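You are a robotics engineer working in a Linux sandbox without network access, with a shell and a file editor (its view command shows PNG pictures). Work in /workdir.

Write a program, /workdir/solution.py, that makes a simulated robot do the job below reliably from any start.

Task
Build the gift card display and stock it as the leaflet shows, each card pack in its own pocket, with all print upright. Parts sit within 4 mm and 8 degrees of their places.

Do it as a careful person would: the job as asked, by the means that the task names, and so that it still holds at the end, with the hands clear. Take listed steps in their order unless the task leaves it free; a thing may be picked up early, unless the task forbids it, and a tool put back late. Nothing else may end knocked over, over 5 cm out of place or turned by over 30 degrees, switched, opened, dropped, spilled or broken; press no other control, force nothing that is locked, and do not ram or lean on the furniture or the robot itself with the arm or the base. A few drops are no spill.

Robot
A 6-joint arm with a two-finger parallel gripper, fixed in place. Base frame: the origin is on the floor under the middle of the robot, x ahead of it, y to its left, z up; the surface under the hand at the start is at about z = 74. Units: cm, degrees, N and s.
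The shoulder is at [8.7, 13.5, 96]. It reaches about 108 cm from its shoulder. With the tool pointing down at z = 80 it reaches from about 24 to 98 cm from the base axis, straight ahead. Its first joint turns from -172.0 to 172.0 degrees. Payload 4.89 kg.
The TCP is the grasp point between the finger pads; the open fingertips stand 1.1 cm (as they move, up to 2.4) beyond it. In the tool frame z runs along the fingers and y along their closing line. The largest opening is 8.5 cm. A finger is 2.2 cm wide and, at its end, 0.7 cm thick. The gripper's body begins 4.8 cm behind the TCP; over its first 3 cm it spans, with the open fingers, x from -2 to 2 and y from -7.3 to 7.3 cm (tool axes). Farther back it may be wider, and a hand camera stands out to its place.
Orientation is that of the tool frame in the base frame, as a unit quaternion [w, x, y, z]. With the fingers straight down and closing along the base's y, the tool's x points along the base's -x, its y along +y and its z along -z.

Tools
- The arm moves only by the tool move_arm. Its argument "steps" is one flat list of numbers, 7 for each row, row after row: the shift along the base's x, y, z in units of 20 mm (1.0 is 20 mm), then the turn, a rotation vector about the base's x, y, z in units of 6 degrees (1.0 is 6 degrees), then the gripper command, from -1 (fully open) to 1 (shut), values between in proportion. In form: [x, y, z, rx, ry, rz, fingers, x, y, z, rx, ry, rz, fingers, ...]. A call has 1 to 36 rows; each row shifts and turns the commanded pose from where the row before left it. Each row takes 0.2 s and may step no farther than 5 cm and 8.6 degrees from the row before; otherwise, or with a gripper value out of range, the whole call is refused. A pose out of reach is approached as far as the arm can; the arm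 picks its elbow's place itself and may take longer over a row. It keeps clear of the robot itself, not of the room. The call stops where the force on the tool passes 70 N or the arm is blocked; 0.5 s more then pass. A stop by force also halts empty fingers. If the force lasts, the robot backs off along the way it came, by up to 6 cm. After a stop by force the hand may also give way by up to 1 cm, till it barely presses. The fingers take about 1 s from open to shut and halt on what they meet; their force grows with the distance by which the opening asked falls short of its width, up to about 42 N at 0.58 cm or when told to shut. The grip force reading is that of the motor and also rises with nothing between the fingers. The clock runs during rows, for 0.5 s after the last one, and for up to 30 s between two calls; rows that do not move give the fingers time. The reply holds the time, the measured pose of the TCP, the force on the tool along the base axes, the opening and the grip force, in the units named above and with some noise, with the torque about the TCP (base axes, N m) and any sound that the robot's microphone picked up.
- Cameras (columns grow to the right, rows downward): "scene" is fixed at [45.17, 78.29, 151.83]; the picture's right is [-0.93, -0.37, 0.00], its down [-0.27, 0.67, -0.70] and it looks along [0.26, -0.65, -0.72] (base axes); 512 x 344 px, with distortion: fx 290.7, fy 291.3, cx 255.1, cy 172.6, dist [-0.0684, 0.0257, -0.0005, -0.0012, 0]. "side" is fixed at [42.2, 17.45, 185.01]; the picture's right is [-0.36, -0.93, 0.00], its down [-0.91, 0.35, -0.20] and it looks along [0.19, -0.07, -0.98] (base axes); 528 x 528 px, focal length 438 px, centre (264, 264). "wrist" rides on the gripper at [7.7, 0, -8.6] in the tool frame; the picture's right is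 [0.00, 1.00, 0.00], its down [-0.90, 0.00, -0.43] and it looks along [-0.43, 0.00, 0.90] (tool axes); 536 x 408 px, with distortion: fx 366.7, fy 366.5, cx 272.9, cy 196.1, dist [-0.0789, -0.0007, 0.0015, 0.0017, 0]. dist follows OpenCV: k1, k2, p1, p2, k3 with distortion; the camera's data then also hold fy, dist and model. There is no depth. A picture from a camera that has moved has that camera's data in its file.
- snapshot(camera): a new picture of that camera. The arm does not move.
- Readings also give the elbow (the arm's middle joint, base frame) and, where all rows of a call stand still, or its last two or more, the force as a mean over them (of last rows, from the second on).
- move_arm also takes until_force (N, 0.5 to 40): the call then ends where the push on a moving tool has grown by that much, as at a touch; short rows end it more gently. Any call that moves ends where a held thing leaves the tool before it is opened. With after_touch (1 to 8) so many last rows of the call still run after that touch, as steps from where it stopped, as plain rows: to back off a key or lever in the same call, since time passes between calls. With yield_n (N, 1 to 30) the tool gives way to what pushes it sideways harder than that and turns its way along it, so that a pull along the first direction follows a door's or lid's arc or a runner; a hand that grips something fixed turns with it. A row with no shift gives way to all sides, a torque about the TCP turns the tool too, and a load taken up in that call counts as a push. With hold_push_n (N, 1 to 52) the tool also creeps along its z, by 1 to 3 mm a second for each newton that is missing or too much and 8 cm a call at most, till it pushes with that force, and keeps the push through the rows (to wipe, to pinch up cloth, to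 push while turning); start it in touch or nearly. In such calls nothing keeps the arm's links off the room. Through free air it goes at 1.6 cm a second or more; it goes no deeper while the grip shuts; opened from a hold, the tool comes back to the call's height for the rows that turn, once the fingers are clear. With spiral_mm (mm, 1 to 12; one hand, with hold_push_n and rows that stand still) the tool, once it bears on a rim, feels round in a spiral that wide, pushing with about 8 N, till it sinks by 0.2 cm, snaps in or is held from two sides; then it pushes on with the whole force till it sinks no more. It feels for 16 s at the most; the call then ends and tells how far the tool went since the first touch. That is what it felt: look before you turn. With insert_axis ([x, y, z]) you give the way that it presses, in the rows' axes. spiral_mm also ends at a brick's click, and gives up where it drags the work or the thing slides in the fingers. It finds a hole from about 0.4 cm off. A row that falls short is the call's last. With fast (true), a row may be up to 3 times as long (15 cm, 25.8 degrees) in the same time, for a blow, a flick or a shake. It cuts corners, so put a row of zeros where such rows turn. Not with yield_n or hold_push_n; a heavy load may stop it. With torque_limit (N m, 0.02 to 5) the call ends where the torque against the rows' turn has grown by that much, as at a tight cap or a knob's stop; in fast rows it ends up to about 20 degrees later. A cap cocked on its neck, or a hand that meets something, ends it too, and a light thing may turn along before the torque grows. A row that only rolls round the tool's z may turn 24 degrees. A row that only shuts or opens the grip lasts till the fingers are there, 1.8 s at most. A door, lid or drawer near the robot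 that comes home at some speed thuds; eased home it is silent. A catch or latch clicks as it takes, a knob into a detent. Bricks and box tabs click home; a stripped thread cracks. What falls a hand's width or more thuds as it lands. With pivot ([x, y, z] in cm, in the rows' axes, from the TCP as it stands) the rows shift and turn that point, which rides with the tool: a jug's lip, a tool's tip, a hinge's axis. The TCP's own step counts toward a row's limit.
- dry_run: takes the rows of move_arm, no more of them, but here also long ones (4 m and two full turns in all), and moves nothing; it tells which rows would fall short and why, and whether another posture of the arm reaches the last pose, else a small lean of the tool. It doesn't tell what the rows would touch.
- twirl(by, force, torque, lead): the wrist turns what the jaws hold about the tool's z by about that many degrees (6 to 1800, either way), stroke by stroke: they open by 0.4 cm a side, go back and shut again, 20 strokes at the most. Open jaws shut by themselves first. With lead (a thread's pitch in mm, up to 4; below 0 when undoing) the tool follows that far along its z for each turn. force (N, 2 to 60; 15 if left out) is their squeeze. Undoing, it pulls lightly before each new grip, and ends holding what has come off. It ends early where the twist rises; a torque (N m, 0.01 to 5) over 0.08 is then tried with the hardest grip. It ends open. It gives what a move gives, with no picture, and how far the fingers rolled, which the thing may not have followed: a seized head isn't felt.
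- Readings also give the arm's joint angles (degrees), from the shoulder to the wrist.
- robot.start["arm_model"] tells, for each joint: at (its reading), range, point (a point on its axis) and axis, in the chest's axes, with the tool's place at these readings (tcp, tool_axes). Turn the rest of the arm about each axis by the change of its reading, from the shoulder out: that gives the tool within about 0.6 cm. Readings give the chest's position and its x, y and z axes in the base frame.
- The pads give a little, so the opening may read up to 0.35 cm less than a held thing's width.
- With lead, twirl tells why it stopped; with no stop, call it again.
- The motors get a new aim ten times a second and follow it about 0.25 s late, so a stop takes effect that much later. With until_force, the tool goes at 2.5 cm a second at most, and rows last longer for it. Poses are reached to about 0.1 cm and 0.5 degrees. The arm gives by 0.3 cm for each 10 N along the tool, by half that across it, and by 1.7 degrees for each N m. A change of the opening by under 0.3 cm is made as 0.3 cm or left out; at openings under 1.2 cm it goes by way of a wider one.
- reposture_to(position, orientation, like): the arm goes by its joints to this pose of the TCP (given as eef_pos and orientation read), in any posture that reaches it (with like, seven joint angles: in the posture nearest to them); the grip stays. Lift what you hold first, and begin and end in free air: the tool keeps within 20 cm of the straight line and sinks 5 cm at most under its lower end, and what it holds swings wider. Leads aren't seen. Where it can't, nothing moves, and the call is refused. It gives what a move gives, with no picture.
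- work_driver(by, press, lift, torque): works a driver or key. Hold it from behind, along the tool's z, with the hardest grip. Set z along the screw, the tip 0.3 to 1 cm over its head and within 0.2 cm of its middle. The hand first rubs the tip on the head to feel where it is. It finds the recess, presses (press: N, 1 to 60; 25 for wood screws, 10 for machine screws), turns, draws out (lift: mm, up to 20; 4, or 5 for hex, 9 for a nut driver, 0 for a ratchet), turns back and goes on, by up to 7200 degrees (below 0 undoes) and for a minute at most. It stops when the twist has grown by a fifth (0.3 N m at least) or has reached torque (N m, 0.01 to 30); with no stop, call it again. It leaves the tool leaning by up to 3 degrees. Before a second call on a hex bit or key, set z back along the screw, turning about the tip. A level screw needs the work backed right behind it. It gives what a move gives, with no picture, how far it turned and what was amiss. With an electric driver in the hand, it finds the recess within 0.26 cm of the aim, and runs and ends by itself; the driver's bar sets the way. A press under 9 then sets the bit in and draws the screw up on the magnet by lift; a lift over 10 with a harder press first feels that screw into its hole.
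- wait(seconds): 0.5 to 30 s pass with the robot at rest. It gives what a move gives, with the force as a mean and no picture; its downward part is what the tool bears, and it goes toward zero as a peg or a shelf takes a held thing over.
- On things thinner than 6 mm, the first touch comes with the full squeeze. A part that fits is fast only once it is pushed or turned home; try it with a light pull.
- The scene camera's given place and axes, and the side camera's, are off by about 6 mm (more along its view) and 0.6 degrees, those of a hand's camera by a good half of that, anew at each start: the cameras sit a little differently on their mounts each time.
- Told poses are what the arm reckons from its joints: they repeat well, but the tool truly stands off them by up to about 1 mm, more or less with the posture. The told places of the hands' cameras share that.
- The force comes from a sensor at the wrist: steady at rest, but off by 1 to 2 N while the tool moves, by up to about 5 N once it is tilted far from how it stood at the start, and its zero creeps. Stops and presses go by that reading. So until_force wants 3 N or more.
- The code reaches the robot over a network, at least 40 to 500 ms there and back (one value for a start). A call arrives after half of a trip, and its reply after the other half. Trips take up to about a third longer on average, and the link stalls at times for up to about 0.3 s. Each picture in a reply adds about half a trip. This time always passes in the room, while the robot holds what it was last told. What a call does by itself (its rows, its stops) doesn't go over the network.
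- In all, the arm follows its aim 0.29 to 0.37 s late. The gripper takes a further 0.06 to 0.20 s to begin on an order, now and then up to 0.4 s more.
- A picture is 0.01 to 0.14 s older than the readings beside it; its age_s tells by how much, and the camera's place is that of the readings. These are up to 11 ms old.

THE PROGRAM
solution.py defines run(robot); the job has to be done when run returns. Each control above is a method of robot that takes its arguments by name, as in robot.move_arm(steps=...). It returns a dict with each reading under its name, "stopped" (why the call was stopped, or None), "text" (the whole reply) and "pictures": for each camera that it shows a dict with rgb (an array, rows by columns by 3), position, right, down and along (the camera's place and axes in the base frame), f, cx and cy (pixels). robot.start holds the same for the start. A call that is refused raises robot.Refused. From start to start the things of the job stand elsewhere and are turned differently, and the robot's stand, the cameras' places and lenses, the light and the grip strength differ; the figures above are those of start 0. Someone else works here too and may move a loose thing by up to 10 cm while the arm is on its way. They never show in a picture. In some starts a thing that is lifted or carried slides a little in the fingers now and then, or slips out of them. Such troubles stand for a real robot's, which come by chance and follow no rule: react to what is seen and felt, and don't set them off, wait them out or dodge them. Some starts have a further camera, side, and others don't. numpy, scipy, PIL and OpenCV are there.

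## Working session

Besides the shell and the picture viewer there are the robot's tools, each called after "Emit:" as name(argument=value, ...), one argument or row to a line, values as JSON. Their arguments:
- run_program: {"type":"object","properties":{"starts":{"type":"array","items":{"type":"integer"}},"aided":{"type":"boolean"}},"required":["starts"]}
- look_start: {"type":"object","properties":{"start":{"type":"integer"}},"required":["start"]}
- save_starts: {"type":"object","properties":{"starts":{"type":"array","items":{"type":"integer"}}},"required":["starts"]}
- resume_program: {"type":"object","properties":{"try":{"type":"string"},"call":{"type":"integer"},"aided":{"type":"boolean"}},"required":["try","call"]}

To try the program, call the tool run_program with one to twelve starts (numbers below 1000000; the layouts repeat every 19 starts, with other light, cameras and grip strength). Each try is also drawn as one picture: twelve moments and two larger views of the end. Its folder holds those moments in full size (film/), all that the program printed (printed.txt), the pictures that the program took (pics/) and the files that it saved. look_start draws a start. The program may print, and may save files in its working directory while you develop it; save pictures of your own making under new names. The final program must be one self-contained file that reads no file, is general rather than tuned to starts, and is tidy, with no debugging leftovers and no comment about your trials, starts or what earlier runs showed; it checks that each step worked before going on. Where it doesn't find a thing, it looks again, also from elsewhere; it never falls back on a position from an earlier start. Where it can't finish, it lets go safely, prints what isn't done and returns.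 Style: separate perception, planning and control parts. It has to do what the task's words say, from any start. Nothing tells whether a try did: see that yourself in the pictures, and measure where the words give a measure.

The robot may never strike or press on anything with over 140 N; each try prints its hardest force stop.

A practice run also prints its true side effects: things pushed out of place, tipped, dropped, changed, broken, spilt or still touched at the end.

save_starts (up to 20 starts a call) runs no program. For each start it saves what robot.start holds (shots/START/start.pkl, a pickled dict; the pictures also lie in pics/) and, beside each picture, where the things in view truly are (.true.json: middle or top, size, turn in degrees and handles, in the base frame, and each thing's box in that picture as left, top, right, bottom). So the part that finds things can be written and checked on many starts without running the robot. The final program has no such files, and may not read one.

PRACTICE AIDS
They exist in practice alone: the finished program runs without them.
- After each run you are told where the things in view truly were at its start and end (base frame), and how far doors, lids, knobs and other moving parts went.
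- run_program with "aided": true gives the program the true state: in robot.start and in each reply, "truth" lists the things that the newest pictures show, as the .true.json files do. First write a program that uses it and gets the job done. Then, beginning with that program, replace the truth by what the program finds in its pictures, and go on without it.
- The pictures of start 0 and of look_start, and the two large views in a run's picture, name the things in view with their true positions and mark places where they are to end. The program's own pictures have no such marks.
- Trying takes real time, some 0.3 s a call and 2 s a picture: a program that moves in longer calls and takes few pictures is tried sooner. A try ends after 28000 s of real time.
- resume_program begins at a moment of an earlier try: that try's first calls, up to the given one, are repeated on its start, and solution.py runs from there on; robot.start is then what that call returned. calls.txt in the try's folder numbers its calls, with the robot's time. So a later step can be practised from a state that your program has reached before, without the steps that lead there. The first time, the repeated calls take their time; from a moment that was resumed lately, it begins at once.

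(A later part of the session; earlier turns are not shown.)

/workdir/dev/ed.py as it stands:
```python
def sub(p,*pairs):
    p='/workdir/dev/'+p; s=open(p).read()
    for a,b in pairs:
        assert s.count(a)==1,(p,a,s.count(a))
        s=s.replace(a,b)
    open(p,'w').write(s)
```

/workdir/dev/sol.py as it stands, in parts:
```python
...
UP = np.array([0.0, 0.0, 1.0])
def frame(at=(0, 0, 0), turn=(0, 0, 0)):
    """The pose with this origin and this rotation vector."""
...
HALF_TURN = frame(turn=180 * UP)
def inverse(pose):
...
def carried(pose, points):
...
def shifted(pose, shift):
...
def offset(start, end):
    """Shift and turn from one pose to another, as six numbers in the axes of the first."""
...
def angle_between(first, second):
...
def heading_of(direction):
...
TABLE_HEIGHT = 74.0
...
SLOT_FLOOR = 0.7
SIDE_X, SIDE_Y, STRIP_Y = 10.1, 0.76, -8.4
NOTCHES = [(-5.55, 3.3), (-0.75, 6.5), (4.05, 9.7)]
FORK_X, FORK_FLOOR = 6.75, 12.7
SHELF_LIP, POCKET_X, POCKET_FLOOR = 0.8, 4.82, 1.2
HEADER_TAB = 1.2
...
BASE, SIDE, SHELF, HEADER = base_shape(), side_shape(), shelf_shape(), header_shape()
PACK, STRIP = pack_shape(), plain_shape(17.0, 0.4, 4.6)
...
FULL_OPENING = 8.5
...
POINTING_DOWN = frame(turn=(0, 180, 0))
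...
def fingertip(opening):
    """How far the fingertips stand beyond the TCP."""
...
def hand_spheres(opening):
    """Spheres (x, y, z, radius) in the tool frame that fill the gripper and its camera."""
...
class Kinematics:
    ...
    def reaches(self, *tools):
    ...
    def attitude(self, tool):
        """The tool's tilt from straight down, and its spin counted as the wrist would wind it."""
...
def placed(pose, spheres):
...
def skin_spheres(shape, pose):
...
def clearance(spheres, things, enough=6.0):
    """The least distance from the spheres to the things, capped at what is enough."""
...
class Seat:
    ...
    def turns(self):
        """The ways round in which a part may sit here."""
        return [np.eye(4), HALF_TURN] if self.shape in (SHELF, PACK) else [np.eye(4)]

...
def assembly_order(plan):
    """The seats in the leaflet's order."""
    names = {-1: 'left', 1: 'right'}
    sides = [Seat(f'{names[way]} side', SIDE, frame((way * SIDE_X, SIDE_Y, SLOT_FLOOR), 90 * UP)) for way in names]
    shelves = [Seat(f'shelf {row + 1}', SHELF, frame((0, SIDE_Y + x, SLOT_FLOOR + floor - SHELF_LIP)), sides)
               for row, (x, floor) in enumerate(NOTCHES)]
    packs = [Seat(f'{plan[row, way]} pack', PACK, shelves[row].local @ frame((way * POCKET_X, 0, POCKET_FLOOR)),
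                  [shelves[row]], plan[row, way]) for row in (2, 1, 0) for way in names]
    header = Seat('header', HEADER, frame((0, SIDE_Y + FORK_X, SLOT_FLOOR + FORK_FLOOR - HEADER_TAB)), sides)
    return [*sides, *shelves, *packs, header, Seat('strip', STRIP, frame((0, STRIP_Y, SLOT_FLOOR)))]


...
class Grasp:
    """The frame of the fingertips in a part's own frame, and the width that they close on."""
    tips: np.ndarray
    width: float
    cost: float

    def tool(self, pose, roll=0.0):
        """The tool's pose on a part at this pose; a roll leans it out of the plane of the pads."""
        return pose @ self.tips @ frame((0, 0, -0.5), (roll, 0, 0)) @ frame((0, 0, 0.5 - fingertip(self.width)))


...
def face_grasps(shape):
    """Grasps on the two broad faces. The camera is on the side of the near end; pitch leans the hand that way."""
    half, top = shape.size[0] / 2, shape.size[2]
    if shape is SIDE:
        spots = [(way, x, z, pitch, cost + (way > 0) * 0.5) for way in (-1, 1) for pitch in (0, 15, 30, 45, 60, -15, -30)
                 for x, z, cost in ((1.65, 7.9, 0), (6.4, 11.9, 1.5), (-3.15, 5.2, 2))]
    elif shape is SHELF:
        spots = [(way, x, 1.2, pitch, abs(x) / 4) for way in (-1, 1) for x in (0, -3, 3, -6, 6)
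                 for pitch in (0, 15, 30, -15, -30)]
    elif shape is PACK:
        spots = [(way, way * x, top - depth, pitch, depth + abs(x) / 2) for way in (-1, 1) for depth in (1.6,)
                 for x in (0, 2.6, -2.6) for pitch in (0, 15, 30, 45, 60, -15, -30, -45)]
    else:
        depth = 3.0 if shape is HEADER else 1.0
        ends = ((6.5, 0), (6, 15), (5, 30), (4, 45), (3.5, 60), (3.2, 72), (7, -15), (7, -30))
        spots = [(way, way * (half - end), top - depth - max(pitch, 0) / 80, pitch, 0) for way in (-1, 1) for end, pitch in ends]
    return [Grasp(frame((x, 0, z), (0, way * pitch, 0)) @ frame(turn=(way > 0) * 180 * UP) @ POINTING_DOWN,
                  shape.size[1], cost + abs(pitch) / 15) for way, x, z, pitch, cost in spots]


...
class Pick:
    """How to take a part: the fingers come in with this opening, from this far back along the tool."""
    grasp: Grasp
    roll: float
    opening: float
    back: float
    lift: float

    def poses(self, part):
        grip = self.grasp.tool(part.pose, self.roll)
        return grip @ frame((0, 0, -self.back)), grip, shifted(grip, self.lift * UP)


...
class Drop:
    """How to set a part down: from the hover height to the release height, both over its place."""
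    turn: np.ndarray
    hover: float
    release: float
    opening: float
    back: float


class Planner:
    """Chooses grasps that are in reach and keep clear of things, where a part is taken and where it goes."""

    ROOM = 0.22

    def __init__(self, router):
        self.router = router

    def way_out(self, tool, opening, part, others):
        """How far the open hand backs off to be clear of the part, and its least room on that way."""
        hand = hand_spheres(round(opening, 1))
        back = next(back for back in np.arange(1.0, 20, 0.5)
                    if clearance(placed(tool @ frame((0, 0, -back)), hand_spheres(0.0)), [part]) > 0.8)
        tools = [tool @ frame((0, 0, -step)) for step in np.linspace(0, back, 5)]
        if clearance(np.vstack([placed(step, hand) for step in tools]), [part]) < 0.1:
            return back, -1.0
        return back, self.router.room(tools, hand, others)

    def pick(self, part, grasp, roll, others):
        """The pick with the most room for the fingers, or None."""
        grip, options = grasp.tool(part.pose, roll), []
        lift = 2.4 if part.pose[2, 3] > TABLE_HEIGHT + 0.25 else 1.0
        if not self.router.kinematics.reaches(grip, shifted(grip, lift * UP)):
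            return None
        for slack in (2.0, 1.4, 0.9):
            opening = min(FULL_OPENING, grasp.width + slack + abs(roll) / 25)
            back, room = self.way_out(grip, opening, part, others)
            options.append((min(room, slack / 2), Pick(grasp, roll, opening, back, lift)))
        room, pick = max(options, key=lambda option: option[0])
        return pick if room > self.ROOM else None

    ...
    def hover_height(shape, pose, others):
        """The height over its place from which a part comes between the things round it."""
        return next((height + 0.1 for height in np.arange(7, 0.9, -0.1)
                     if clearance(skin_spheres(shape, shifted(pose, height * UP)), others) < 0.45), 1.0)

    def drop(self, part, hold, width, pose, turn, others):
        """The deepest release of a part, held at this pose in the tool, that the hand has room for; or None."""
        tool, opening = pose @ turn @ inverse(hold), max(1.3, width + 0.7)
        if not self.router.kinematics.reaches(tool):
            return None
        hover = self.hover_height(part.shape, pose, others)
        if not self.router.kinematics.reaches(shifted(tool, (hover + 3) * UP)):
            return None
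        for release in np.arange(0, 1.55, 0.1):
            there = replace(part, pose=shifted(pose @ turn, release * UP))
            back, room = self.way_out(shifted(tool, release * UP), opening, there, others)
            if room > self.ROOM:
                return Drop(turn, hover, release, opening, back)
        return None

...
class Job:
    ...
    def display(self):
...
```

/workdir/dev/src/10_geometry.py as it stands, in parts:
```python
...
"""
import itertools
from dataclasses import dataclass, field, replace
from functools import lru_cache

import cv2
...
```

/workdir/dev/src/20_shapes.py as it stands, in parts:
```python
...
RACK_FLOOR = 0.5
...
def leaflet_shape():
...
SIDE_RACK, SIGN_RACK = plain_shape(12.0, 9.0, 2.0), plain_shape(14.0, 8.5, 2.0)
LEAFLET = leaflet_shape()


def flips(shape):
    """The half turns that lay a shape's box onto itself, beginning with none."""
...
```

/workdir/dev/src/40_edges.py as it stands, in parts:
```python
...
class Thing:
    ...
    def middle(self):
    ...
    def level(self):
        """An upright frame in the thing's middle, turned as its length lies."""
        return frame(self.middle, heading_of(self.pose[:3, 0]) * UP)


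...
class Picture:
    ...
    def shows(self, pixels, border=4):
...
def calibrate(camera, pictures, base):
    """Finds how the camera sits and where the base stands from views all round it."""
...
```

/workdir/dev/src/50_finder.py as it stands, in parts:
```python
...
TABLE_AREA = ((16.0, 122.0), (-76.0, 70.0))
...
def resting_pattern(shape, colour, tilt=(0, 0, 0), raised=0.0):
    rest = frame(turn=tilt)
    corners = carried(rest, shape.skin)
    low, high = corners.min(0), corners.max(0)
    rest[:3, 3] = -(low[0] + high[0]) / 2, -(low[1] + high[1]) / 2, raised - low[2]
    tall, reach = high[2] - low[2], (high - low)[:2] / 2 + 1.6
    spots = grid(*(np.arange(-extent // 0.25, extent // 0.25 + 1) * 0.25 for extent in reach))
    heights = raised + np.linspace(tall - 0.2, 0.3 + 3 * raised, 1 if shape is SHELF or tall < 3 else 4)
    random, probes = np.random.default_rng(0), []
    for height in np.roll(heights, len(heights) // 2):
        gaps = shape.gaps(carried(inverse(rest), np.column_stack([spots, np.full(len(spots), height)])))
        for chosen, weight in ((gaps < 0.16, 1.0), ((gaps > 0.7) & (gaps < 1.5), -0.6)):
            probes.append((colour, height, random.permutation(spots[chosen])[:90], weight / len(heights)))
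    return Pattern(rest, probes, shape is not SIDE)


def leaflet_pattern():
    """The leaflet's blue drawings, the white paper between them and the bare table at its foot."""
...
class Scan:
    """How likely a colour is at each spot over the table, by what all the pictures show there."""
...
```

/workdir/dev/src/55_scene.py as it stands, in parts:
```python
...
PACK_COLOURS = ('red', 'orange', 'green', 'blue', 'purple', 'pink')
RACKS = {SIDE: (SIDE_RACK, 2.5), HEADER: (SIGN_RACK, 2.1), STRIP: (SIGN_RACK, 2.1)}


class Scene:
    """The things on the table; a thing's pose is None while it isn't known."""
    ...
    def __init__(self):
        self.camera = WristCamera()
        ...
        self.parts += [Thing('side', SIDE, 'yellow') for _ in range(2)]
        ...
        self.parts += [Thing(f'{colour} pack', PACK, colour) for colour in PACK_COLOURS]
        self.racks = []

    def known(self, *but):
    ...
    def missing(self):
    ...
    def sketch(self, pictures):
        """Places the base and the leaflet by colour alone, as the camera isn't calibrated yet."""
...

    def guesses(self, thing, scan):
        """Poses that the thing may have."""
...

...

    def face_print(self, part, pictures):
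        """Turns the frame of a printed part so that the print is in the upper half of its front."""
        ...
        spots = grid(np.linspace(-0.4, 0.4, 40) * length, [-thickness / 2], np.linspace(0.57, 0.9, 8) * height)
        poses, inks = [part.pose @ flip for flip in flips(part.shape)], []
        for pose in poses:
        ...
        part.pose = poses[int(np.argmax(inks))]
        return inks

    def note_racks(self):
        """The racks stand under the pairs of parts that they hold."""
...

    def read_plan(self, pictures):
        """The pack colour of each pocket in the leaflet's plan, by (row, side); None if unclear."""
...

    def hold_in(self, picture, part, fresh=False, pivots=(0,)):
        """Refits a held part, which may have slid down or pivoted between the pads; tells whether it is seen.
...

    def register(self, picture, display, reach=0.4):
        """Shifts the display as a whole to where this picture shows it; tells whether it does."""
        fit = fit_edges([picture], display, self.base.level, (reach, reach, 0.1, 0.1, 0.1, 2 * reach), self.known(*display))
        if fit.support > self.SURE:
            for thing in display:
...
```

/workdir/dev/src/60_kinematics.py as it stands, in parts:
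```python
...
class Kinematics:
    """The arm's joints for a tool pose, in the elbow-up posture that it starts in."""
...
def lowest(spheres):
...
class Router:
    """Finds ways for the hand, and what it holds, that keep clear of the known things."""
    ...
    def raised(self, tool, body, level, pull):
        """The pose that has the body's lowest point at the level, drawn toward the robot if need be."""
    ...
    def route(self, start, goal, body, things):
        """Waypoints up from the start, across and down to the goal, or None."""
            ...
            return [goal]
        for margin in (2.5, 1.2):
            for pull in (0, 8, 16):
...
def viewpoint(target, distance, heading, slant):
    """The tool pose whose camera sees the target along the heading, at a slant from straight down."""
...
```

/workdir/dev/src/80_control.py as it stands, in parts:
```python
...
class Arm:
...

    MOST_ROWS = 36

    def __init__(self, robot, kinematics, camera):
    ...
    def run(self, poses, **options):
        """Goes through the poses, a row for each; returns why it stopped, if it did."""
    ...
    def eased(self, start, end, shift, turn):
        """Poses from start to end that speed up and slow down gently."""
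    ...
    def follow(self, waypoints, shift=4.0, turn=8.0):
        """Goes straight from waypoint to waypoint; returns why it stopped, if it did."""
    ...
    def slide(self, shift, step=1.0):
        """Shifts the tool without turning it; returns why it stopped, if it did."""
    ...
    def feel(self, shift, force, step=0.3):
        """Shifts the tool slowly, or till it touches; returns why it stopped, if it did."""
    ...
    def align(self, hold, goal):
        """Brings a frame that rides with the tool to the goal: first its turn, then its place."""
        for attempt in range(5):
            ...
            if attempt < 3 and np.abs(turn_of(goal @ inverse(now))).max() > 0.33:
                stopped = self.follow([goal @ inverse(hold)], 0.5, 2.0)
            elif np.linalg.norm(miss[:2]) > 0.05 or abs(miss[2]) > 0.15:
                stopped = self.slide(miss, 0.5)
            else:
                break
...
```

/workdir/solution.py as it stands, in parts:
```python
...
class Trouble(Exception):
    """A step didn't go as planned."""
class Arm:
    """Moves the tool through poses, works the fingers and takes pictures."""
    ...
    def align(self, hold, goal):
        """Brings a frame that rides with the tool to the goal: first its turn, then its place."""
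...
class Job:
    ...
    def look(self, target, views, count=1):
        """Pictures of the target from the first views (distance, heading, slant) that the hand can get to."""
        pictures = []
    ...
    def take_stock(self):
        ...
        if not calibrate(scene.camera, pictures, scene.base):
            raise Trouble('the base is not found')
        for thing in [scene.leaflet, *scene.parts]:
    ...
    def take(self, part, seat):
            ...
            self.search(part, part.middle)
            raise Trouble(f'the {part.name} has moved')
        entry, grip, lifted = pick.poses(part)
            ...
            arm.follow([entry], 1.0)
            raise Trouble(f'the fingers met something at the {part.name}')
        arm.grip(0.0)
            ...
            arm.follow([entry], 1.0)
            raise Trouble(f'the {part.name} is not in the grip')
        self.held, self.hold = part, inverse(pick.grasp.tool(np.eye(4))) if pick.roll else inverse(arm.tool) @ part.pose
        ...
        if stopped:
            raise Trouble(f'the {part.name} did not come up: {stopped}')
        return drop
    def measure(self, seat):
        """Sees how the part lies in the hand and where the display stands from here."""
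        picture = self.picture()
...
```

```bash
cd /workdir/dev && cp -r src src_v3 && cat > src/70_planner.py <<'EOF'
# ======================================================================================
# Planning: seats, grasps and transfers
# ======================================================================================

@dataclass(eq=False)
class Seat:
    """A place for a part: its pose in the base's frame, or in the robot's if it isn't in the display."""
    name: str
    shape: Shape
    local: np.ndarray
    base: Thing = None
    supports: list = field(default_factory=list)
    colour: str = None
    part: Thing = None

    def takes(self, part):
        return part.shape is self.shape and self.colour in (None, part.colour)

    @property
    def turns(self):
        """The ways round in which a part may sit here."""
        return [np.eye(4), HALF_TURN] if self.base and self.shape in (SHELF, PACK) else [np.eye(4)]

    @property
    def pose(self):
        """Where the seat is, going by how the parts that carry it truly stand."""
        nominal, drifts = self.base.pose @ self.local if self.base else self.local, []
        for support in self.supports:
            if support.part:
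                ideal = self.base.pose @ support.local
                touch = np.clip(carried(inverse(ideal), nominal[:3, 3]), support.shape.low, support.shape.high)
                drifts.append(carried(support.part.pose, touch) - carried(ideal, touch))
        return shifted(nominal, np.mean(drifts, axis=0) * (1, 1, 0)) if drifts else nominal

    def turn_of(self, part):
        """The way round in which the part stands here; None if it isn't well in its place."""
        for turn in self.turns if self.takes(part) and part.pose is not None else ():
            centre = frame(self.shape.middle)
            miss = offset(self.pose @ centre, part.pose @ turn @ centre)
            if np.linalg.norm(miss[:3]) < 0.35 and np.linalg.norm(miss[3:]) < 5:
                return turn
        return None


def assembly_order(base, plan):
    """The seats in the leaflet's order."""
    names = {-1: 'left', 1: 'right'}
    sides = [Seat(f'{names[way]} side', SIDE, frame((way * SIDE_X, SIDE_Y, SLOT_FLOOR), 90 * UP), base)
             for way in names]
    shelves = [Seat(f'shelf {row + 1}', SHELF, frame((0, SIDE_Y + x, SLOT_FLOOR + floor - SHELF_LIP)), base, sides)
               for row, (x, floor) in enumerate(NOTCHES)]
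    packs = [Seat(f'{plan[row, way]} pack', PACK, shelves[row].local @ frame((way * POCKET_X, 0, POCKET_FLOOR)),
                  base, [shelves[row]], plan[row, way]) for row in (2, 1, 0) for way in names]
    header = Seat('header', HEADER, frame((0, SIDE_Y + FORK_X, SLOT_FLOOR + FORK_FLOOR - HEADER_TAB)), base, sides)
    return [*sides, *shelves, *packs, header, Seat('strip', STRIP, frame((0, STRIP_Y, SLOT_FLOOR)), base)]


@dataclass(eq=False)
class Grasp:
    """The frame of the fingertips in a part's own frame, and the width that they close on."""
    tips: np.ndarray
    width: float
    cost: float

    def tool(self, pose, roll=0.0):
        """The tool's pose on a part at this pose; a roll leans it out of the plane of the pads."""
        return pose @ self.tips @ frame((0, 0, -0.5), (roll, 0, 0)) @ frame((0, 0, 0.5 - fingertip(self.width)))

    @property
    def hold(self):
        return inverse(self.tool(np.eye(4)))

    def squared(self, hold):
        """A part's pose in the tool once the pads have drawn it into their plane."""
        step = offset(np.eye(4), hold @ inverse(self.hold)) * (1, 0, 1, 0, 1, 0)
        return frame(step[:3], step[3:]) @ self.hold


@lru_cache(maxsize=None)
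def face_grasps(shape):
    """Grasps on the two broad faces. The camera is on the side of the near end; pitch leans the hand that way."""
    half, top = shape.size[0] / 2, shape.size[2]
    if shape is SIDE:
        spots = [(way, x, z, pitch, cost + (way > 0) * 0.5) for way in (-1, 1)
                 for pitch in (0, 15, 30, 45, 60, -15, -30)
                 for x, z, cost in ((1.65, 7.9, 0), (6.4, 11.9, 1.5), (-3.15, 5.2, 2))]
    elif shape is SHELF:
        spots = [(way, x, 1.2, pitch, abs(x) / 4) for way in (-1, 1) for x in (0, -3, 3, -6, 6)
                 for pitch in (0, 15, 30, -15, -30, -45)]
    elif shape is PACK:
        spots = [(way, way * x, top - 1.6, pitch, abs(x) / 2) for way in (-1, 1) for x in (0, 2.6, -2.6)
                 for pitch in (0, 15, 30, 45, 60, -15, -30, -45)]
    else:
        depth = 3.0 if shape is HEADER else 1.0
        ends = ((6.5, 0), (6, 15), (5, 30), (4, 45), (3.5, 60), (3.2, 72), (7, -15), (7, -30))
        spots = [(way, way * (half - end), top - depth - max(pitch, 0) / 80, pitch, 0)
                 for way in (-1, 1) for end, pitch in ends]
    return [Grasp(frame((x, 0, z), (0, way * pitch, 0)) @ frame(turn=(way > 0) * 180 * UP) @ POINTING_DOWN,
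                  shape.size[1], cost) for way, x, z, pitch, cost in spots]


@dataclass
class Pick:
    """How to take a part: the fingers come in with this opening, from this far back along the tool."""
    grasp: Grasp
    roll: float
    opening: float
    back: float
    lift: float

    def poses(self, part):
        grip = self.grasp.tool(part.pose, self.roll)
        return grip @ frame((0, 0, -self.back)), grip


@dataclass
class Drop:
    """How to set a part down: from the hover height to the release height, both over its place."""
    hover: float
    release: float
    opening: float
    back: float


@dataclass
class Transfer:
    pick: Pick
    seat: Seat
    turn: np.ndarray


class Planner:
    """Chooses grasps that are in reach and keep clear of things, where a part is taken and where it goes."""

    ROOM, ARRIVAL, MOST_TILT = 0.22, 2.2, 76

    def __init__(self, router):
        self.router, self.kinematics = router, router.kinematics

    def way_out(self, tool, opening, part, others):
        """How far the open hand backs off to be clear of the part, and its least room on that way."""
        hand = hand_spheres(round(opening, 1))
        back = next((back for back in np.arange(1.0, 20, 0.5)
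                     if clearance(placed(tool @ frame((0, 0, -back)), hand_spheres(0.0)), [part]) > 0.8), 20.0)
        tools = [tool @ frame((0, 0, -step)) for step in np.linspace(0, back, 5)]
        if clearance(np.vstack([placed(step, hand) for step in tools]), [part]) < 0.1:
            return back, -1.0
        return back, self.router.room(tools, hand, others)

    @staticmethod
    def hover_height(shape, pose, others):
        """The height over its place from which a part comes between the things round it."""
        return next((height + 0.1 for height in np.arange(7, 0.9, -0.1)
                     if clearance(skin_spheres(shape, shifted(pose, height * UP)), others) < 0.45), 1.0)

    def pick(self, part, grasp, roll, lift, others):
        """The pick with the most room for the fingers, or None."""
        grip, options = grasp.tool(part.pose, roll), []
        if not self.kinematics.reaches(grip, shifted(grip, lift * UP)):
            return None
        for slack in (2.0, 1.4, 0.9):
            opening = min(FULL_OPENING, grasp.width + slack + abs(roll) / 25)
            back, room = self.way_out(grip, opening, part, others)
            options.append((min(room, slack / 2), Pick(grasp, roll, opening, back, lift)))
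        room, pick = max(options, key=lambda option: option[0])
        return pick if room > self.ROOM else None

    def drop(self, part, hold, width, pose, others):
        """The deepest release of a part, held at this pose in the tool, that the hand has room for; or None."""
        tool = pose @ inverse(hold)
        if not self.kinematics.reaches(tool):
            return None
        hover = self.hover_height(part.shape, pose, others)
        if not self.kinematics.reaches(shifted(tool, (hover + self.ARRIVAL + 0.8) * UP)):
            return None
        for release in np.arange(0, min(1.55, hover - 0.9), 0.1):
            there = replace(part, pose=shifted(pose, release * UP))
            for slack, need in ((1.6, 0.8), (0.7, self.ROOM)) if hover < 1.5 else ((0.7, self.ROOM),):
                opening = float(np.clip(width + slack, 1.3, FULL_OPENING))
                back, room = self.way_out(shifted(tool, release * UP), opening, there, others)
                if room > need:
                    return Drop(hover, release, opening, back)
        return None

    def strain(self, tool):
        """What it costs to tilt the tool and to wind the wrist that far."""
        tilt = angle_between(tool[:3, 2], -UP)
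        return tilt / 30 + abs(self.kinematics.attitude(tool)[3]) / 400 if tilt < self.MOST_TILT else np.inf

    def transfer(self, part, seats, others):
        """The best way to take the part and put it in one of the seats; None if there is none."""
        lift = self.hover_height(part.shape, part.pose, others)
        rolls = (0, 2, -2, 4, -4, 6, -6) if lift > 1.5 else (0, 6, -6, 11, -11, 16, -16, 22, -22)
        strains = [(grasp.cost + self.strain(grasp.tool(part.pose)), grasp) for grasp in face_grasps(part.shape)]
        choices = [(cost + abs(roll) * 2 / rolls[1], grasp, roll) for cost, grasp in strains for roll in rolls]
        goals, best = [(seat, turn, seat.pose @ turn) for seat in seats for turn in seat.turns], (np.inf, None)
        for cost, grasp, roll in sorted(choices, key=lambda choice: choice[0]):
            if cost >= best[0]:
                break
            ends = [(cost + self.strain(grasp.tool(pose)), seat, turn, pose) for seat, turn, pose in goals]
            ends = sorted((end for end in ends if end[0] < best[0]), key=lambda end: end[0])
            pick = ends and self.pick(part, grasp, roll, lift + 0.3, others)
            for total, seat, turn, pose in ends if pick else ():
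                drop = total < best[0] and self.drop(part, grasp.hold, grasp.width, pose, others)
                if drop and total + drop.release < best[0]:
                    best = total + drop.release, Transfer(pick, seat, turn)
        return best[1]


EOF
python - <<'EOF'
from ed import sub
sub('src/80_control.py',
('''        """Brings a frame that rides with the tool to the goal: first its turn, then its place."""''',
 '''        """Brings a frame that rides with the tool to the goal, first its turn and then its place, or till it touches."""'''),
('''                stopped = self.follow([goal @ inverse(hold)], 0.5, 2.0)
''','''                end = goal @ inverse(hold)
                stopped = self.run(self.eased(self.tool, end, 0.5, 2.0) + [end], until_force=self.TOUCH)
'''),
('''                stopped = self.slide(miss, 0.5)
''','''                stopped = self.feel(miss, self.TOUCH, 0.5)
'''),
('''    MOST_ROWS = 36
''','''    MOST_ROWS, TOUCH = 36, 8
'''))
sub('src/40_edges.py',
('''        """An upright frame in the thing's middle, turned as its length lies."""
        return frame(self.middle, heading_of(self.pose[:3, 0]) * UP)
''','''        """An upright frame in the thing's middle, turned as its length lies, or its height if it is on end."""
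        return frame(self.middle, heading_of(self.pose[:3, 0 if abs(self.pose[2, 0]) < 0.9 else 2]) * UP)

    @property
    def heights(self):
        """How high over the table its lowest and its highest point are."""
        levels = carried(self.pose, self.shape.skin)[:, 2] - TABLE_HEIGHT
        return levels.min(), levels.max()
'''))
EOF
grep -n "^TABLE_HEIGHT" src/*.py
```

```text
src/20_shapes.py:57:TABLE_HEIGHT = 74.0
```

```bash
cd /workdir/dev && python --version && python - <<'EOF'
from ed import sub
sub('src/50_finder.py',
('''    heights = raised + np.linspace(tall - 0.2, 0.3 + 3 * raised, 1 if shape is SHELF or tall < 3 else 4)
''','''    heights = np.linspace(raised + tall - 0.2, 2.3 if raised else 0.3, 1 if tall < 3.5 else 4)
'''))
sub('src/60_kinematics.py',('for margin in (2.5, 1.2):','for margin in (3.0, 2.0, 1.2):'))
s=open('src/55_scene.py').read()
a=s.index('    def guesses(self, thing, scan):'); b=s.index('    def face_print(')
s=s[:a]+'''    def guesses(self, thing, scan, fallen):
        """Poses that the thing may have: standing as it is laid out, or in any way if it may have fallen."""
        if thing.shape is LEAFLET:
            return [pose for _, pose in scan.guesses(leaflet_pattern(), 2)]
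        patterns = [resting_pattern(thing.shape, thing.colour, raised=RACK_FLOOR * (thing.shape in RACKS))]
        patterns += [resting_pattern(thing.shape, thing.colour, tilt) for tilt in FALLS[thing.shape] if fallen]
        scored = [guess for pattern in patterns for guess in scan.guesses(pattern, 4)]
        poses = [pose for score, pose in scored if score > max(0.25, 0.75 * max(score for score, _ in scored))]
        if fallen and thing.shape in (SHELF, HEADER):
            poses += [pose @ flips(thing.shape)[2] for pose in poses]
        if thing.shape is SIDE:
            poses += [other.pose @ frame((0, way * 2 * RACKS[SIDE][1], 0)) for other in self.known(thing)
                      if other.shape is SIDE and other.racked for way in (-1, 1)]
        return poses

    def best_fit(self, thing, pictures, poses, spread):
        """The support and the pose that the best of these guesses comes to, where the thing has room."""
        others, best = self.known(thing), (0.0, None)
        solid = [other for other in others if other not in self.racks and other is not self.base]
        for pose in poses:
            trial = replace(thing, pose=pose)
            fit = fit_edges(pictures, [trial], trial.level, spread(trial), others)
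            if fit.support > best[0] and clearance(skin_spheres(thing.shape, fit.motion @ pose), solid) > -0.45:
                best = fit.support, fit.motion @ pose
        return best

    def find(self, thing, pictures, area=TABLE_AREA, fallen=False):
        """Searches the pictures for the thing, and notes its pose if its edges bear it out."""
        poses = self.guesses(thing, Scan(pictures, self.known(thing), area), fallen)
        support, pose = self.best_fit(thing, pictures, poses, lambda trial: freedom(trial, 1.4))
        thing.pose = pose if support > self.SURE else None

    def find_missing(self, pictures, area=TABLE_AREA, fallen=False):
        found = self.missing()
        for thing in found:
            self.find(thing, pictures, area, fallen)
        found = [thing for thing in found if thing.pose is not None]
        for rack in self.racks:
            self.find_rack(rack, [part for part in found if part.racked and RACKS[part.shape][0] is rack.shape], pictures)
        for part in found:
            if part.shape in (PACK, HEADER, STRIP):
                self.face_print(part, pictures, fallen and not part.racked)

    def find_rack(self, rack, parts, pictures):
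        """A rack stands between the two parts that it holds, or to one side of a single one."""
        if len(parts) == 2:
            rack.pose = shifted(parts[0].level, (parts[1].pose - parts[0].pose)[:3, 3] / 2)
            rack.pose[2, 3] = TABLE_HEIGHT
        elif parts:
            poses = [parts[0].level @ frame((0, way * RACKS[parts[0].shape][1], TABLE_HEIGHT - parts[0].middle[2]))
                     for way in (-1, 1)]
            rack.pose = self.best_fit(rack, pictures, poses, lambda trial: freedom(trial, 0.4))[1]

    def refit(self, thing, pictures, spread):
        """Improves a known thing's pose; tells whether the pictures show it about there."""
        fit = fit_edges(pictures, [thing], thing.level, spread, self.known(thing))
        seen = fit.support > self.SURE and fit.weakest > 0.4
        if seen:
            thing.pose = fit.motion @ thing.pose
        return seen

    def forget_moved(self, things, pictures):
        """Drops the poses of the things that the pictures should show, and don't."""
        for thing in things:
            fit = fit_edges(pictures, [thing], thing.level, freedom(thing, 0.5), self.known(thing))
            if fit.expected > 8 * len(pictures) and (fit.support < 0.42 or fit.weakest < 0.3):
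                thing.pose = None

    def find_at(self, part, pictures, place):
        """Looks for a part in its place, or caught higher up and aslant; its pose is None if it isn't there."""
        def spread(_):
            return 0.3, 0.15, 0.3, 3, 1, 0.6

        support, pose = self.best_fit(part, pictures, [place], spread)
        if support < 0.7:
            caught = [shifted(place, rise * UP) @ frame(turn=(0, pitch, 0)) for rise in np.arange(0, 2.6, 0.5)
                      for pitch in np.degrees(np.arange(-2, 3) * min(rise, 1.0) / part.shape.size[0])]
            support, pose = self.best_fit(part, pictures, caught[4:], spread)
        part.pose = pose if support > self.SURE else None

'''+s[b:]
a=s.index('    def note_racks('); b=s.index('    def read_plan(')
s=s[:a]+s[b:]
open('src/55_scene.py','w').write(s)
sub('src/55_scene.py',
('''    def face_print(self, part, pictures):''','''    def face_print(self, part, pictures, fallen):'''),
('''for flip in flips(part.shape)], []''','''for flip in flips(part.shape)[:4 if fallen else 2]], []'''),
('''        return inks
''',''),
('''        self.racks = []
''','''        self.racks = [Thing('rack', shape, 'white') for shape in (SIDE_RACK, SIGN_RACK)]
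'''),
('''RACKS = {SIDE: (SIDE_RACK, 2.5), HEADER: (SIGN_RACK, 2.1), STRIP: (SIGN_RACK, 2.1)}
''','''FALLS = {SIDE: [(90, 0, 0), (-90, 0, 0)], HEADER: [(90, 0, 0)], STRIP: [(90, 0, 0)],
         SHELF: [(90, 0, 0), (0, 90, 0)], PACK: [(90, 0, 0), (0, 90, 0)]}


def freedom(thing, shift):
    """The spread of a thing's pose if it may be off by this shift: what rests flat on the table stays flat."""
    turn = 5 * shift
    if thing.racked or thing.shape is LEAFLET:
        return shift, shift, 0.1, 2.0, 0.1, turn
    if np.abs(thing.pose[2, :3]).max() > 0.9995 and thing.heights[0] < 0.25:
        return shift, shift, 0.1, 0.1, 0.1, turn
    return shift, shift, shift / 2, turn, turn, turn
'''),
('''    def register(self, picture, display, reach=0.4):
        """Shifts the display as a whole to where this picture shows it; tells whether it does."""
        fit = fit_edges([picture], display, self.base.level, (reach, reach, 0.1, 0.1, 0.1, 2 * reach), self.known(*display))
''','''    def register(self, pictures, display, reach=0.4):
        """Shifts the display as a whole to where the pictures show it; tells whether they do."""
        spread = reach, reach, 0.1, 0.1, 0.1, 2 * reach
        fit = fit_edges(pictures, display, self.base.level, spread, self.known(*display))
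'''))
sub('src/20_shapes.py',('''LEAFLET = leaflet_shape()
''','''LEAFLET = leaflet_shape()
RACKS = {SIDE: (SIDE_RACK, 2.5), HEADER: (SIGN_RACK, 2.1), STRIP: (SIGN_RACK, 2.1)}
'''))
sub('src/40_edges.py',('''        return levels.min(), levels.max()
''','''        return levels.min(), levels.max()

    @property
    def racked(self):
        return self.shape in RACKS and self.pose[2, 2] > 0.99 and abs(self.pose[2, 3] - TABLE_HEIGHT - RACK_FLOOR) < 0.4
'''))
EOF
cat > src/90_job.py <<'EOF'
class Hand:
    """Takes the gripper, its camera and the part that it holds round the known things."""

    def __init__(self, arm, router, scene):
        self.arm, self.router, self.scene = arm, router, scene
        self.part, self.hold = None, None

    @property
    def body(self):
        spheres = hand_spheres(round(self.arm.opening, 1))
        return np.vstack([spheres, skin_spheres(self.part.shape, self.hold)]) if self.part else spheres

    def travel(self, goal, room=-1.0):
        """Goes to the goal; False if there is no way, or if there isn't that much room there."""
        things = self.scene.known(self.part)
        if goal is None or self.router.room([goal], self.body, things) < room:
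            return False
        waypoints = self.router.route(self.arm.tool, goal, self.body, things)
        stopped = waypoints and self.arm.follow(waypoints, *((3.0, 7.0) if self.part else (4.0, 8.0)))
        if stopped:
            raise Trouble(f'the arm stopped on its way: {stopped}')
        return bool(waypoints)

    def look(self, target, views, count=1):
        """Pictures of the target from the first views (distance, heading, slant) that the hand can get to."""
        reached = (self.arm.picture() for view in views if self.travel(viewpoint(target, *view), 1.5))
        return list(itertools.islice(reached, count))

    def measure(self, fresh=False):
        """Takes a picture and sees how the part lies in the hand; gives the picture and whether the part shows."""
        if self.arm.opening < 0.2:
            raise Trouble(f'the {self.part.name} has slipped out')
        picture = self.arm.picture()
        self.part.pose = picture.tool @ self.hold
        seen = (self.scene.hold_in(picture, self.part, fresh)
                or self.scene.hold_in(picture, self.part, pivots=np.arange(-18, 19, 4.5)))
        self.hold = inverse(picture.tool) @ self.part.pose
        return picture, seen

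    def let_go(self, opening, back):
        self.arm.grip(opening)
        self.part = None
        self.arm.feel(-back * self.arm.tool[:3, 2], 12, 0.5)

    def rise(self):
        """Lifts the empty hand over the things round it and opens it."""
        tool = self.arm.tool
        tops = [thing.heights[1] for thing in self.scene.known(self.scene.leaflet)
                if np.linalg.norm((thing.middle - tool[:3, 3])[:2]) < 20]
        clear = self.router.raised(tool, hand_spheres(FULL_OPENING), TABLE_HEIGHT + max([6, *tops]) + 1, 0)
        if not self.travel(clear):
            self.arm.feel(8 * UP, self.arm.TOUCH, 0.5)
        self.arm.grip(FULL_OPENING)


# ======================================================================================
# Control: looking round
# ======================================================================================

SURVEYS = [[((44, -2), 60, -5, 10), ((48, 38), 60, 45, 12), ((78, 38), 54, 65, 22), ((86, 14), 56, 0, 32),
            ((86, -14), 56, -15, 32), ((64, 20), 52, -70, 22), ((76, -40), 54, -70, 22), ((46, -42), 60, -55, 12),
            ((62, -28), 52, 70, 22)],
           [((40, -30), 54, -100, 15), ((70, -44), 54, -35, 28), ((72, -14), 52, -75, 25), ((90, 0), 58, 0, 38),
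            ((72, 14), 52, 75, 25), ((70, 44), 54, 25, 28), ((40, 30), 54, 100, 15), ((46, 0), 52, 60, 18)]]
BASE_VIEWS = [[(36, 100, 15), (36, 0, 15), (36, -100, 15), (34, 0, 50)],
              [(40, 55, 25), (40, -55, 25), (42, 0, 35), (32, 20, 20)]]


class Lookout:
    """Takes the pictures that the scene needs, and more from elsewhere where something isn't found."""

    def __init__(self, hand):
        self.hand, self.scene, self.seats = hand, hand.scene, []

    @property
    def display(self):
        return [self.scene.base] + [seat.part for seat in self.seats if seat.part]

    def survey(self, views):
        return [picture for spot, *view in views for picture in self.hand.look((*spot, TABLE_HEIGHT + 2), [view])]

    def look_round(self, spot, distance=42):
        """Pictures of a spot from the robot's side and from both hands."""
        bearing, pictures = heading_of(spot - self.hand.router.kinematics.origin), []
        for turn in (75, 0, -75):
            views = [(distance + farther, bearing + share * turn, slant) for share in (1, 0.7, 0.4)
                     for farther in (0, 8) for slant in (28, 40, 15, 52)]
            pictures += self.hand.look(spot, views)
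        return pictures

    def take_stock(self):
        """Finds all things and reads the leaflet."""
        scene, pictures = self.scene, []
        for views, close_views in zip(SURVEYS, BASE_VIEWS):
            pictures += self.survey(views)
            scene.sketch(pictures)
            if scene.base.pose is not None:
                pictures += self.hand.look(scene.base.middle + 1.3 * UP, close_views, len(close_views))
                if calibrate(scene.camera, pictures, scene.base):
                    break
        else:
            raise Trouble('the base is not found')
        scene.leaflet.pose = None
        scene.find_missing(pictures)
        if scene.missing():
            pictures = self.survey(SURVEYS[1])
            scene.find_missing(pictures, fallen=True)
        if scene.leaflet.pose is None:
            raise Trouble('the leaflet is not found')
        plan = scene.read_plan(pictures) or scene.read_plan(self.look_round(scene.leaflet.middle, 50))
        if plan is None:
            raise Trouble('the leaflet cannot be read')
        self.seats = assembly_order(scene.base, plan)

    def view_display(self, target, turns=(0,)):
        """Pictures of the display from its front, turned by so much."""
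        ahead = heading_of(self.scene.base.pose[:3, 1])
        return [picture for turn in turns for picture in self.hand.look(target, [
            (distance, ahead + turn + aside, slant) for aside in (0, 25, -25, 60, -60)
            for distance in (34, 40) for slant in (45, 35, 25)])]

    def check(self, seat, part):
        """Sees whether a part that was let go sits in its seat."""
        target = carried(self.scene.base.pose, seat.local[:3, 3] / 2 + 5 * UP)
        for turns in ((0,), (40, -40)):
            pictures = self.view_display(target, turns)
            self.scene.register(pictures, self.display)
            self.scene.find_at(part, pictures, seat.pose)
            if seat.turn_of(part) is not None:
                seat.part = part
                return
        raise Trouble(f'the {seat.name} is not in its seat')

    def review(self, spot):
        """Finds again whatever has moved or fallen round a spot."""
        scene = self.scene
        pictures = self.look_round(np.append(spot[:2], TABLE_HEIGHT + 2))
        scene.forget_moved([part for part in scene.parts if part.pose is not None and part not in self.display], pictures)
        scene.find_missing(pictures, [(middle - 30, middle + 30) for middle in spot[:2]], fallen=True)
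        for views in SURVEYS:
            if scene.missing():
                scene.find_missing(self.survey(views), fallen=True)


# ======================================================================================
# Control: the job
# ======================================================================================

class Job:
    """Fills the seats in their order, and takes up again what goes wrong."""

    MOST_ATTEMPTS = 7
    NUDGES = (0, 0), (0, 0), (0, 0.15), (0, -0.15), (0.15, 0), (-0.15, 0)

    def __init__(self, robot):
        self.scene, kinematics = Scene(), Kinematics(robot.start)
        self.arm, self.router = Arm(robot, kinematics, self.scene.camera), Router(kinematics)
        self.planner, self.hand = Planner(self.router), Hand(self.arm, self.router, self.scene)
        self.lookout = Lookout(self.hand)
        self.attempts, self.vouched, self.home = Counter(), set(), None

    def confirm(self, part, shift):
        """Sees from here that the part is where it was, unless other views have just vouched for it."""
        if not self.scene.refit(part, [self.arm.picture()], freedom(part, shift)) and part not in self.vouched:
            raise Trouble(f'the {part.name} has moved')

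    def approach(self, part, pick):
        """Brings the open fingers in line with the part, looking at it on the way."""
        hand, entry = self.hand, pick.poses(part)[0]
        stands = (self.router.raised(shifted(entry @ frame((0, 0, -back)), rise * UP), hand.body, 0, 0)
                  for back, rise in itertools.product((4, 7, 10, 14), (0, 3, 6)))
        if not any(hand.travel(stand, 1.5) for stand in stands):
            raise Trouble(f'there is no way to the {part.name}')
        self.confirm(part, 0.8)
        self.arm.grip(pick.opening)
        if not hand.travel(pick.poses(part)[0]):
            raise Trouble(f'there is no way to the {part.name}')
        self.confirm(part, 0.5)
        entry = pick.poses(part)[0]
        if np.abs(offset(self.arm.tool, entry) / (0.25, 0.25, 1, 1.5, 1.5, 1.5)).max() > 1:
            self.arm.align(np.eye(4), entry)

    def take(self, part, pick):
        arm, hand = self.arm, self.hand
        self.approach(part, pick)
        if arm.feel(pick.poses(part)[1][:3, 3] - arm.tool[:3, 3], arm.TOUCH, 0.5):
            hand.let_go(pick.opening, pick.back)
            raise Trouble(f'the fingers met something at the {part.name}')
        arm.grip(0.0)
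        if abs(arm.opening - pick.grasp.width) > 0.3:
            hand.let_go(pick.opening, pick.back)
            raise Trouble(f'the {part.name} is not in the grip')
        self.home = Seat(f'old place of the {part.name}', part.shape, part.pose)
        hand.part, hand.hold = part, pick.grasp.squared(inverse(arm.tool) @ part.pose)
        stopped = arm.slide(pick.lift * UP, 0.6)
        if stopped:
            raise Trouble(f'the {part.name} did not come up: {stopped}')
        if not hand.measure(fresh=True)[1] and part not in self.vouched:
            arm.feel(-pick.lift * UP, arm.TOUCH)
            part.pose = self.home.pose
            hand.let_go(pick.opening, pick.back)
            raise Trouble(f'the {part.name} is not held as it should be')

    def plan_drop(self, seat, turn):
        part = self.hand.part
        drop = self.planner.drop(part, self.hand.hold, self.arm.opening, seat.pose @ turn, self.scene.known(part))
        if drop is None:
            raise Trouble(f'the hand has no room at the {seat.name}')
        return drop

    def measure(self, seat):
        """Sees how the part lies in the hand and where the display stands from here."""
        picture, _ = self.hand.measure()
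        if seat.base:
            self.scene.register([picture], self.lookout.display)
        for support in seat.supports:
            if support.shape is SHELF:
                self.scene.refit(support.part, [picture], (0.25, 0.15, 0.05, 0.1, 0.1, 0.5))

    def put(self, seat, turn):
        """Lowers the held part into the seat and lets it go there."""
        arm, hand, skin = self.arm, self.hand, self.hand.part.shape.skin

        def over_seat(height, nudge=(0, 0)):
            return shifted(seat.pose @ turn, seat.pose[:3, :2] @ nudge + height * UP)

        def heights():
            return (carried(arm.tool @ hand.hold, skin) - carried(over_seat(0), skin))[:, 2]

        drop = self.plan_drop(seat, turn)
        if not hand.travel(over_seat(drop.hover + self.planner.ARRIVAL) @ inverse(hand.hold)):
            raise Trouble(f'there is no way to the {seat.name}')
        for nudge in self.NUDGES:
            self.measure(seat)
            drop = self.plan_drop(seat, turn)
            arm.align(hand.hold, over_seat(drop.hover + 0.2))
            self.measure(seat)
            arm.align(hand.hold, over_seat(drop.hover, nudge))
            arm.feel((drop.release - 0.15 * (drop.release == 0) - heights().mean()) * UP, 15 if drop.hover > 1.5 else 6)
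            self.measure(seat)
            if heights().max() < drop.release + 0.9:
                hand.part.pose = seat.pose @ turn
                hand.let_go(drop.opening, drop.back)
                return
            arm.slide((drop.hover + 1.0 - heights().min()) * UP, 0.6)
        raise Trouble(f'the {hand.part.name} did not go in')

    def recover(self, part, before):
        """Empties the hand and finds out what is where now."""
        arm, hand = self.arm, self.hand
        if hand.part and arm.opening > 0.2:
            with suppress(Trouble):
                self.put(self.home, np.eye(4))
        spot = arm.tool[:3, 3] if hand.part or part.pose is None else part.middle
        if hand.part:
            self.set_down()
        hand.rise()
        self.lookout.review(spot)
        if part.pose is not None and np.abs(offset(before, part.pose) / (1, 1, 1, 8, 8, 8)).max() < 0.5:
            self.vouched.add(part)
        else:
            self.vouched.discard(part)

    def set_down(self):
        """Lowers whatever is in the hand till it rests, and lets it go."""
        arm, hand, part = self.arm, self.hand, self.hand.part
        if arm.opening > 0.2:
            arm.feel((TABLE_HEIGHT - lowest(placed(arm.tool, hand.body))) * UP, 5, 0.5)
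            hand.let_go(min(arm.opening + 1.0, FULL_OPENING), 3.0)
        hand.part, part.pose = None, None

    def fill(self, seat, part):
        transfer = self.planner.transfer(part, [seat], self.scene.known(part))
        if transfer is None:
            raise Trouble(f'there is no grasp on the {part.name}')
        self.take(part, transfer.pick)
        self.put(transfer.seat, transfer.turn)
        self.hand.rise()
        self.lookout.check(seat, part)

    def next_step(self):
        """The first empty seat that can be filled, and the nearest part for it."""
        for seat in self.lookout.seats:
            parts = [part for part in self.scene.known(*self.lookout.display) if seat.takes(part)]
            ready = all(support.part for support in seat.supports) and self.attempts[seat] < self.MOST_ATTEMPTS
            if parts and ready and not seat.part:
                return seat, min(parts, key=lambda part: np.linalg.norm(part.middle - self.router.kinematics.origin))
        return None

    def work(self):
        """Does the job, and returns the seats that are left empty."""
        self.lookout.take_stock()
        for seat, part in iter(self.next_step, None):
            self.attempts[seat] += 1
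            before = part.pose
            try:
                self.fill(seat, part)
            except Trouble as trouble:
                print(f'Looking again, as {trouble}.')
                self.recover(part, before)
        return [seat for seat in self.lookout.seats if not seat.part]


def run(robot):
    job = Job(robot)
    try:
        empty = job.work()
        print(f'Not done: {", ".join(seat.name for seat in empty)}.' if empty else 'The display is built and stocked.')
    except Trouble as trouble:
        print(f'Not done: {trouble}.')
EOF
python - <<'EOF'
from ed import sub
sub('src/10_geometry.py',('import itertools\n','import itertools\nfrom collections import Counter\nfrom contextlib import suppress\n'))
EOF
cat > f_log.py <<'EOF'
import pickle,time,traceback,builtins
_L=[]; _T0=time.time(); _CALLS=[]; _LOGF=open('log.txt','w'); _EV=[]
np.set_printoptions(precision=2,suppress=True,linewidth=200)
def _log(*a): builtins.print(*a,file=_LOGF,flush=True)
def print(*a):
    _log('PRINT',*a); _EV.append(' '.join(map(str,a)))
class _Rec:
    def __init__(s,r): s.r=r; s.start=r.start; s.Refused=r.Refused; s.n=0; s.truth=None; s.np=0
    def __getattr__(s,name):
        def call(**k):
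            out=getattr(s.r,name)(**k); s.n+=1; _CALLS.append((name,k,out))
            if out.get('truth'): s.truth=out['truth']
            if name=='snapshot': s.np+=1; _log(f'  #{s.n} snap {s.np-1}')
            else: _log(f"  #{s.n} {name} {len(k.get('steps',[]))//7}r {k.get('until_force','')} t={out['time']} p={out['eef_pos']} F={out['ft_force']} T={out['ft_torque']} w={out['width']} g={out['gripper_force']}",out['stopped'] or '',*[l for l in out['text'].split('\n') if 'sound' in l or 'heard' in l])
            return out
        return call
def _wrap(cls,name,after):
    f=getattr(cls,name)
    def g(self,*a,**k):
        t=time.process_time()
        try: r=f(self,*a,**k)
        except Trouble as e: _log(f'{name} TROUBLE {e}'); raise
        m=after(self,r,*a,**k)
        if m: _log(f'{name}: {m} ({time.process_time()-t:.1f}s)')
        return r
    setattr(cls,name,g)
_fe=fit_edges; _FITS=[]; _LAST=[]
def fit_edges(pictures,things,anchor,spread,others=()):
    f=_fe(pictures,things,anchor,spread,others); _LAST.append(f); return f
def _best():
    f=max(_LAST,key=lambda f:f.support,default=None); n=len(_LAST); _LAST.clear()
    return f'sup {f.support:.2f} weak {f.weakest:.2f} of {f.expected:.0f} n{n}' if f else ''
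def _clear(cls,name):
    f=getattr(cls,name)
    def g(self,*a,**k):
        _LAST.clear(); self._was={t:t.pose for t in self.known()}; return f(self,*a,**k)
    setattr(cls,name,g)
def _note(s,kind,t):
    _FITS.append((_REC.n,kind,t.name,None if t.pose is None else t.pose.copy(),[(o.name,o.pose.copy()) for o in s.known(t)],s.camera.error,s.camera.mount,s._was.get(t)))
    if t.pose is None: return 'NONE'
    return offset(s._was[t],t.pose) if t in s._was else f'at {t.middle} up {t.pose[2,:3]}'
for _n in('refit','hold_in','register','find','find_at'): _clear(Scene,_n)
_wrap(Scene,'refit',lambda s,r,t,*a:f'{t.name} {r} {_note(s,"refit",t)} {_best()}')
_wrap(Scene,'hold_in',lambda s,r,p,t,*a,**k:f'{t.name} {r} {_note(s,"hold",t)} {_best()}')
_wrap(Scene,'register',lambda s,r,*a:f'{r} {_note(s,"register",s.base)} {_best()}')
_wrap(Scene,'find',lambda s,r,t,*a:f'{t.name} {_note(s,"find",t)} {_best()}')
_wrap(Scene,'find_at',lambda s,r,t,p,place:f'== {t.name} {_note(s,"at",t) is None or ""} {None if t.pose is None else offset(place,t.pose)} {_best()}')
_wrap(Planner,'transfer',lambda s,r,part,*a:f'{part.name} '+(f'-> {r.seat.name} tips {offset(POINTING_DOWN,r.pick.grasp.tips)} roll {r.pick.roll} open {r.pick.opening:.1f} back {r.pick.back} lift {r.pick.lift:.1f}' if r else 'NONE'))
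_wrap(Router,'route',lambda s,r,*a:'NONE' if r is None else None)
_wrap(Job,'plan_drop',lambda s,r,*a:f'hover {r.hover:.1f} rel {r.release:.1f} open {r.opening:.1f} back {r.back}')
_wrap(Job,'take',lambda s,r,*a:f'hold {offset(POINTING_DOWN,s.hand.hold)}')
_wrap(Job,'put',lambda s,r,*a:'ok')
_wrap(Job,'measure',lambda s,r,seat:f'part-seat {offset(seat.pose,s.hand.part.pose if s.hand.part.pose[:3,0]@seat.pose[:3,0]>0 else s.hand.part.pose@HALF_TURN)}')
_run=run
def run(robot):
    global _REC
    _REC=_Rec(robot)
    try: _run(_REC)
    except Exception: _log(traceback.format_exc()); _EV.append(traceback.format_exc()[-300:])
    finally:
        pickle.dump((robot.start,_CALLS,_FITS),open('rec.pkl','wb'))
        builtins.print(len(_EV)-1,'troubles;',_EV[-1][:300])
EOF
python build.py f_log.py && python -m pyflakes /workdir/solution.py 2>&1 | head; python -c "import lib"
```

```text
Python 3.13.15
1762 lines
python3.13: No module named pyflakes
```

```bash
cd /workdir/dev && (nohup sh -c 'for i in $(seq 1 2000); do echo $(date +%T) $(free -m | sed -n 2p) $(pgrep -c python); sleep 10; done' > /tmp/mem.log 2>&1 &)
```

```text
(no output)
```

Emit:
run_program(
  starts=[40,41,42,43,44,45,46,47,48,49,50,51],
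  aided=true,
)

```text
start 40: the simulator could not run this start; take another

start 41: the simulator could not run this start; take another

start 42: the simulator could not run this start; take another

start 43: the simulator could not run this start; take another

start 44: the simulator could not run this start; take another

start 45: the simulator could not run this start; take another

start 46: the simulator could not run this start; take another

start 47: the simulator could not run this start; take another

start 48: the program ran to its end; ended at 595 s after 303 calls; force stops 0; side effects: none; picture: runs/010_start48/film.png
truly, at the start (base frame, cm): stepped side middle [76.4, -32.1, 81.9], turned -94.0 degrees; stepped side middle [81.4, -32.4, 81.9], turned -94.0 degrees; card shelf middle [49.2, 15.2, 75.6], turned -110.0 degrees; card shelf middle [63.0, 25.7, 75.6], turned -104.0 degrees; card shelf middle [72.3, 25.0, 75.6], turned -85.0 degrees; green card pack middle [76.5, -20.3, 76.7], turned 166.0 degrees; red card pack middle [66.0, -21.4, 76.7], turned -154.0 degrees; purple card pack middle [54.4, -39.7, 76.7], turned -53.0 degrees; pink card pack middle [65.3, -32.3, 76.7], turned 92.0 degrees; orange card pack middle [79.5, -47.0, 76.7], turned 123.0 degrees; blue card pack middle [54.2, -23.4, 76.7], turned 110.0 degrees; orange strip middle [79.2, 28.9, 76.8], turned -95.0 degrees; header sign middle [83.5, 28.5, 79.8], turned -95.0 degrees
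truly, at the end (base frame, cm): stepped side middle [68.3, 7.2, 82.2], turned 0.0 degrees; stepped side middle [68.3, -13.3, 82.2], turned 0.0 degrees; card shelf middle [43.6, 17.0, 75.3], turned -123.0 degrees; card shelf middle [63.0, 25.7, 75.6], turned -104.0 degrees; card shelf middle [72.3, 25.0, 75.6], turned -85.0 degrees; green card pack middle [76.5, -20.3, 76.7], turned 166.0 degrees; red card pack middle [66.0, -21.4, 76.7], turned -154.0 degrees; purple card pack middle [54.4, -39.7, 76.7], turned -53.0 degrees; pink card pack middle [65.3, -32.3, 76.7], turned 92.0 degrees; orange card pack middle [79.5, -47.0, 76.7], turned 123.0 degrees; blue card pack middle [54.2, -23.4, 76.7], turned 110.0 degrees; orange strip middle [59.1, -3.0, 77.0], turned -90.0 degrees; header sign middle [74.9, -3.1, 91.5], turned -90.0 degrees; display base middle [67.5, -3.0, 75.3], turned -90.0 degrees
21 troubles; Not done: shelf 1, shelf 2, shelf 3, orange pack, blue pack, purple pack, pink pack, green pack, red pack.

start 49: the simulator could not run this start; take another

start 50: the simulator could not run this start; take another

start 51: the simulator could not run this start; take another
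```

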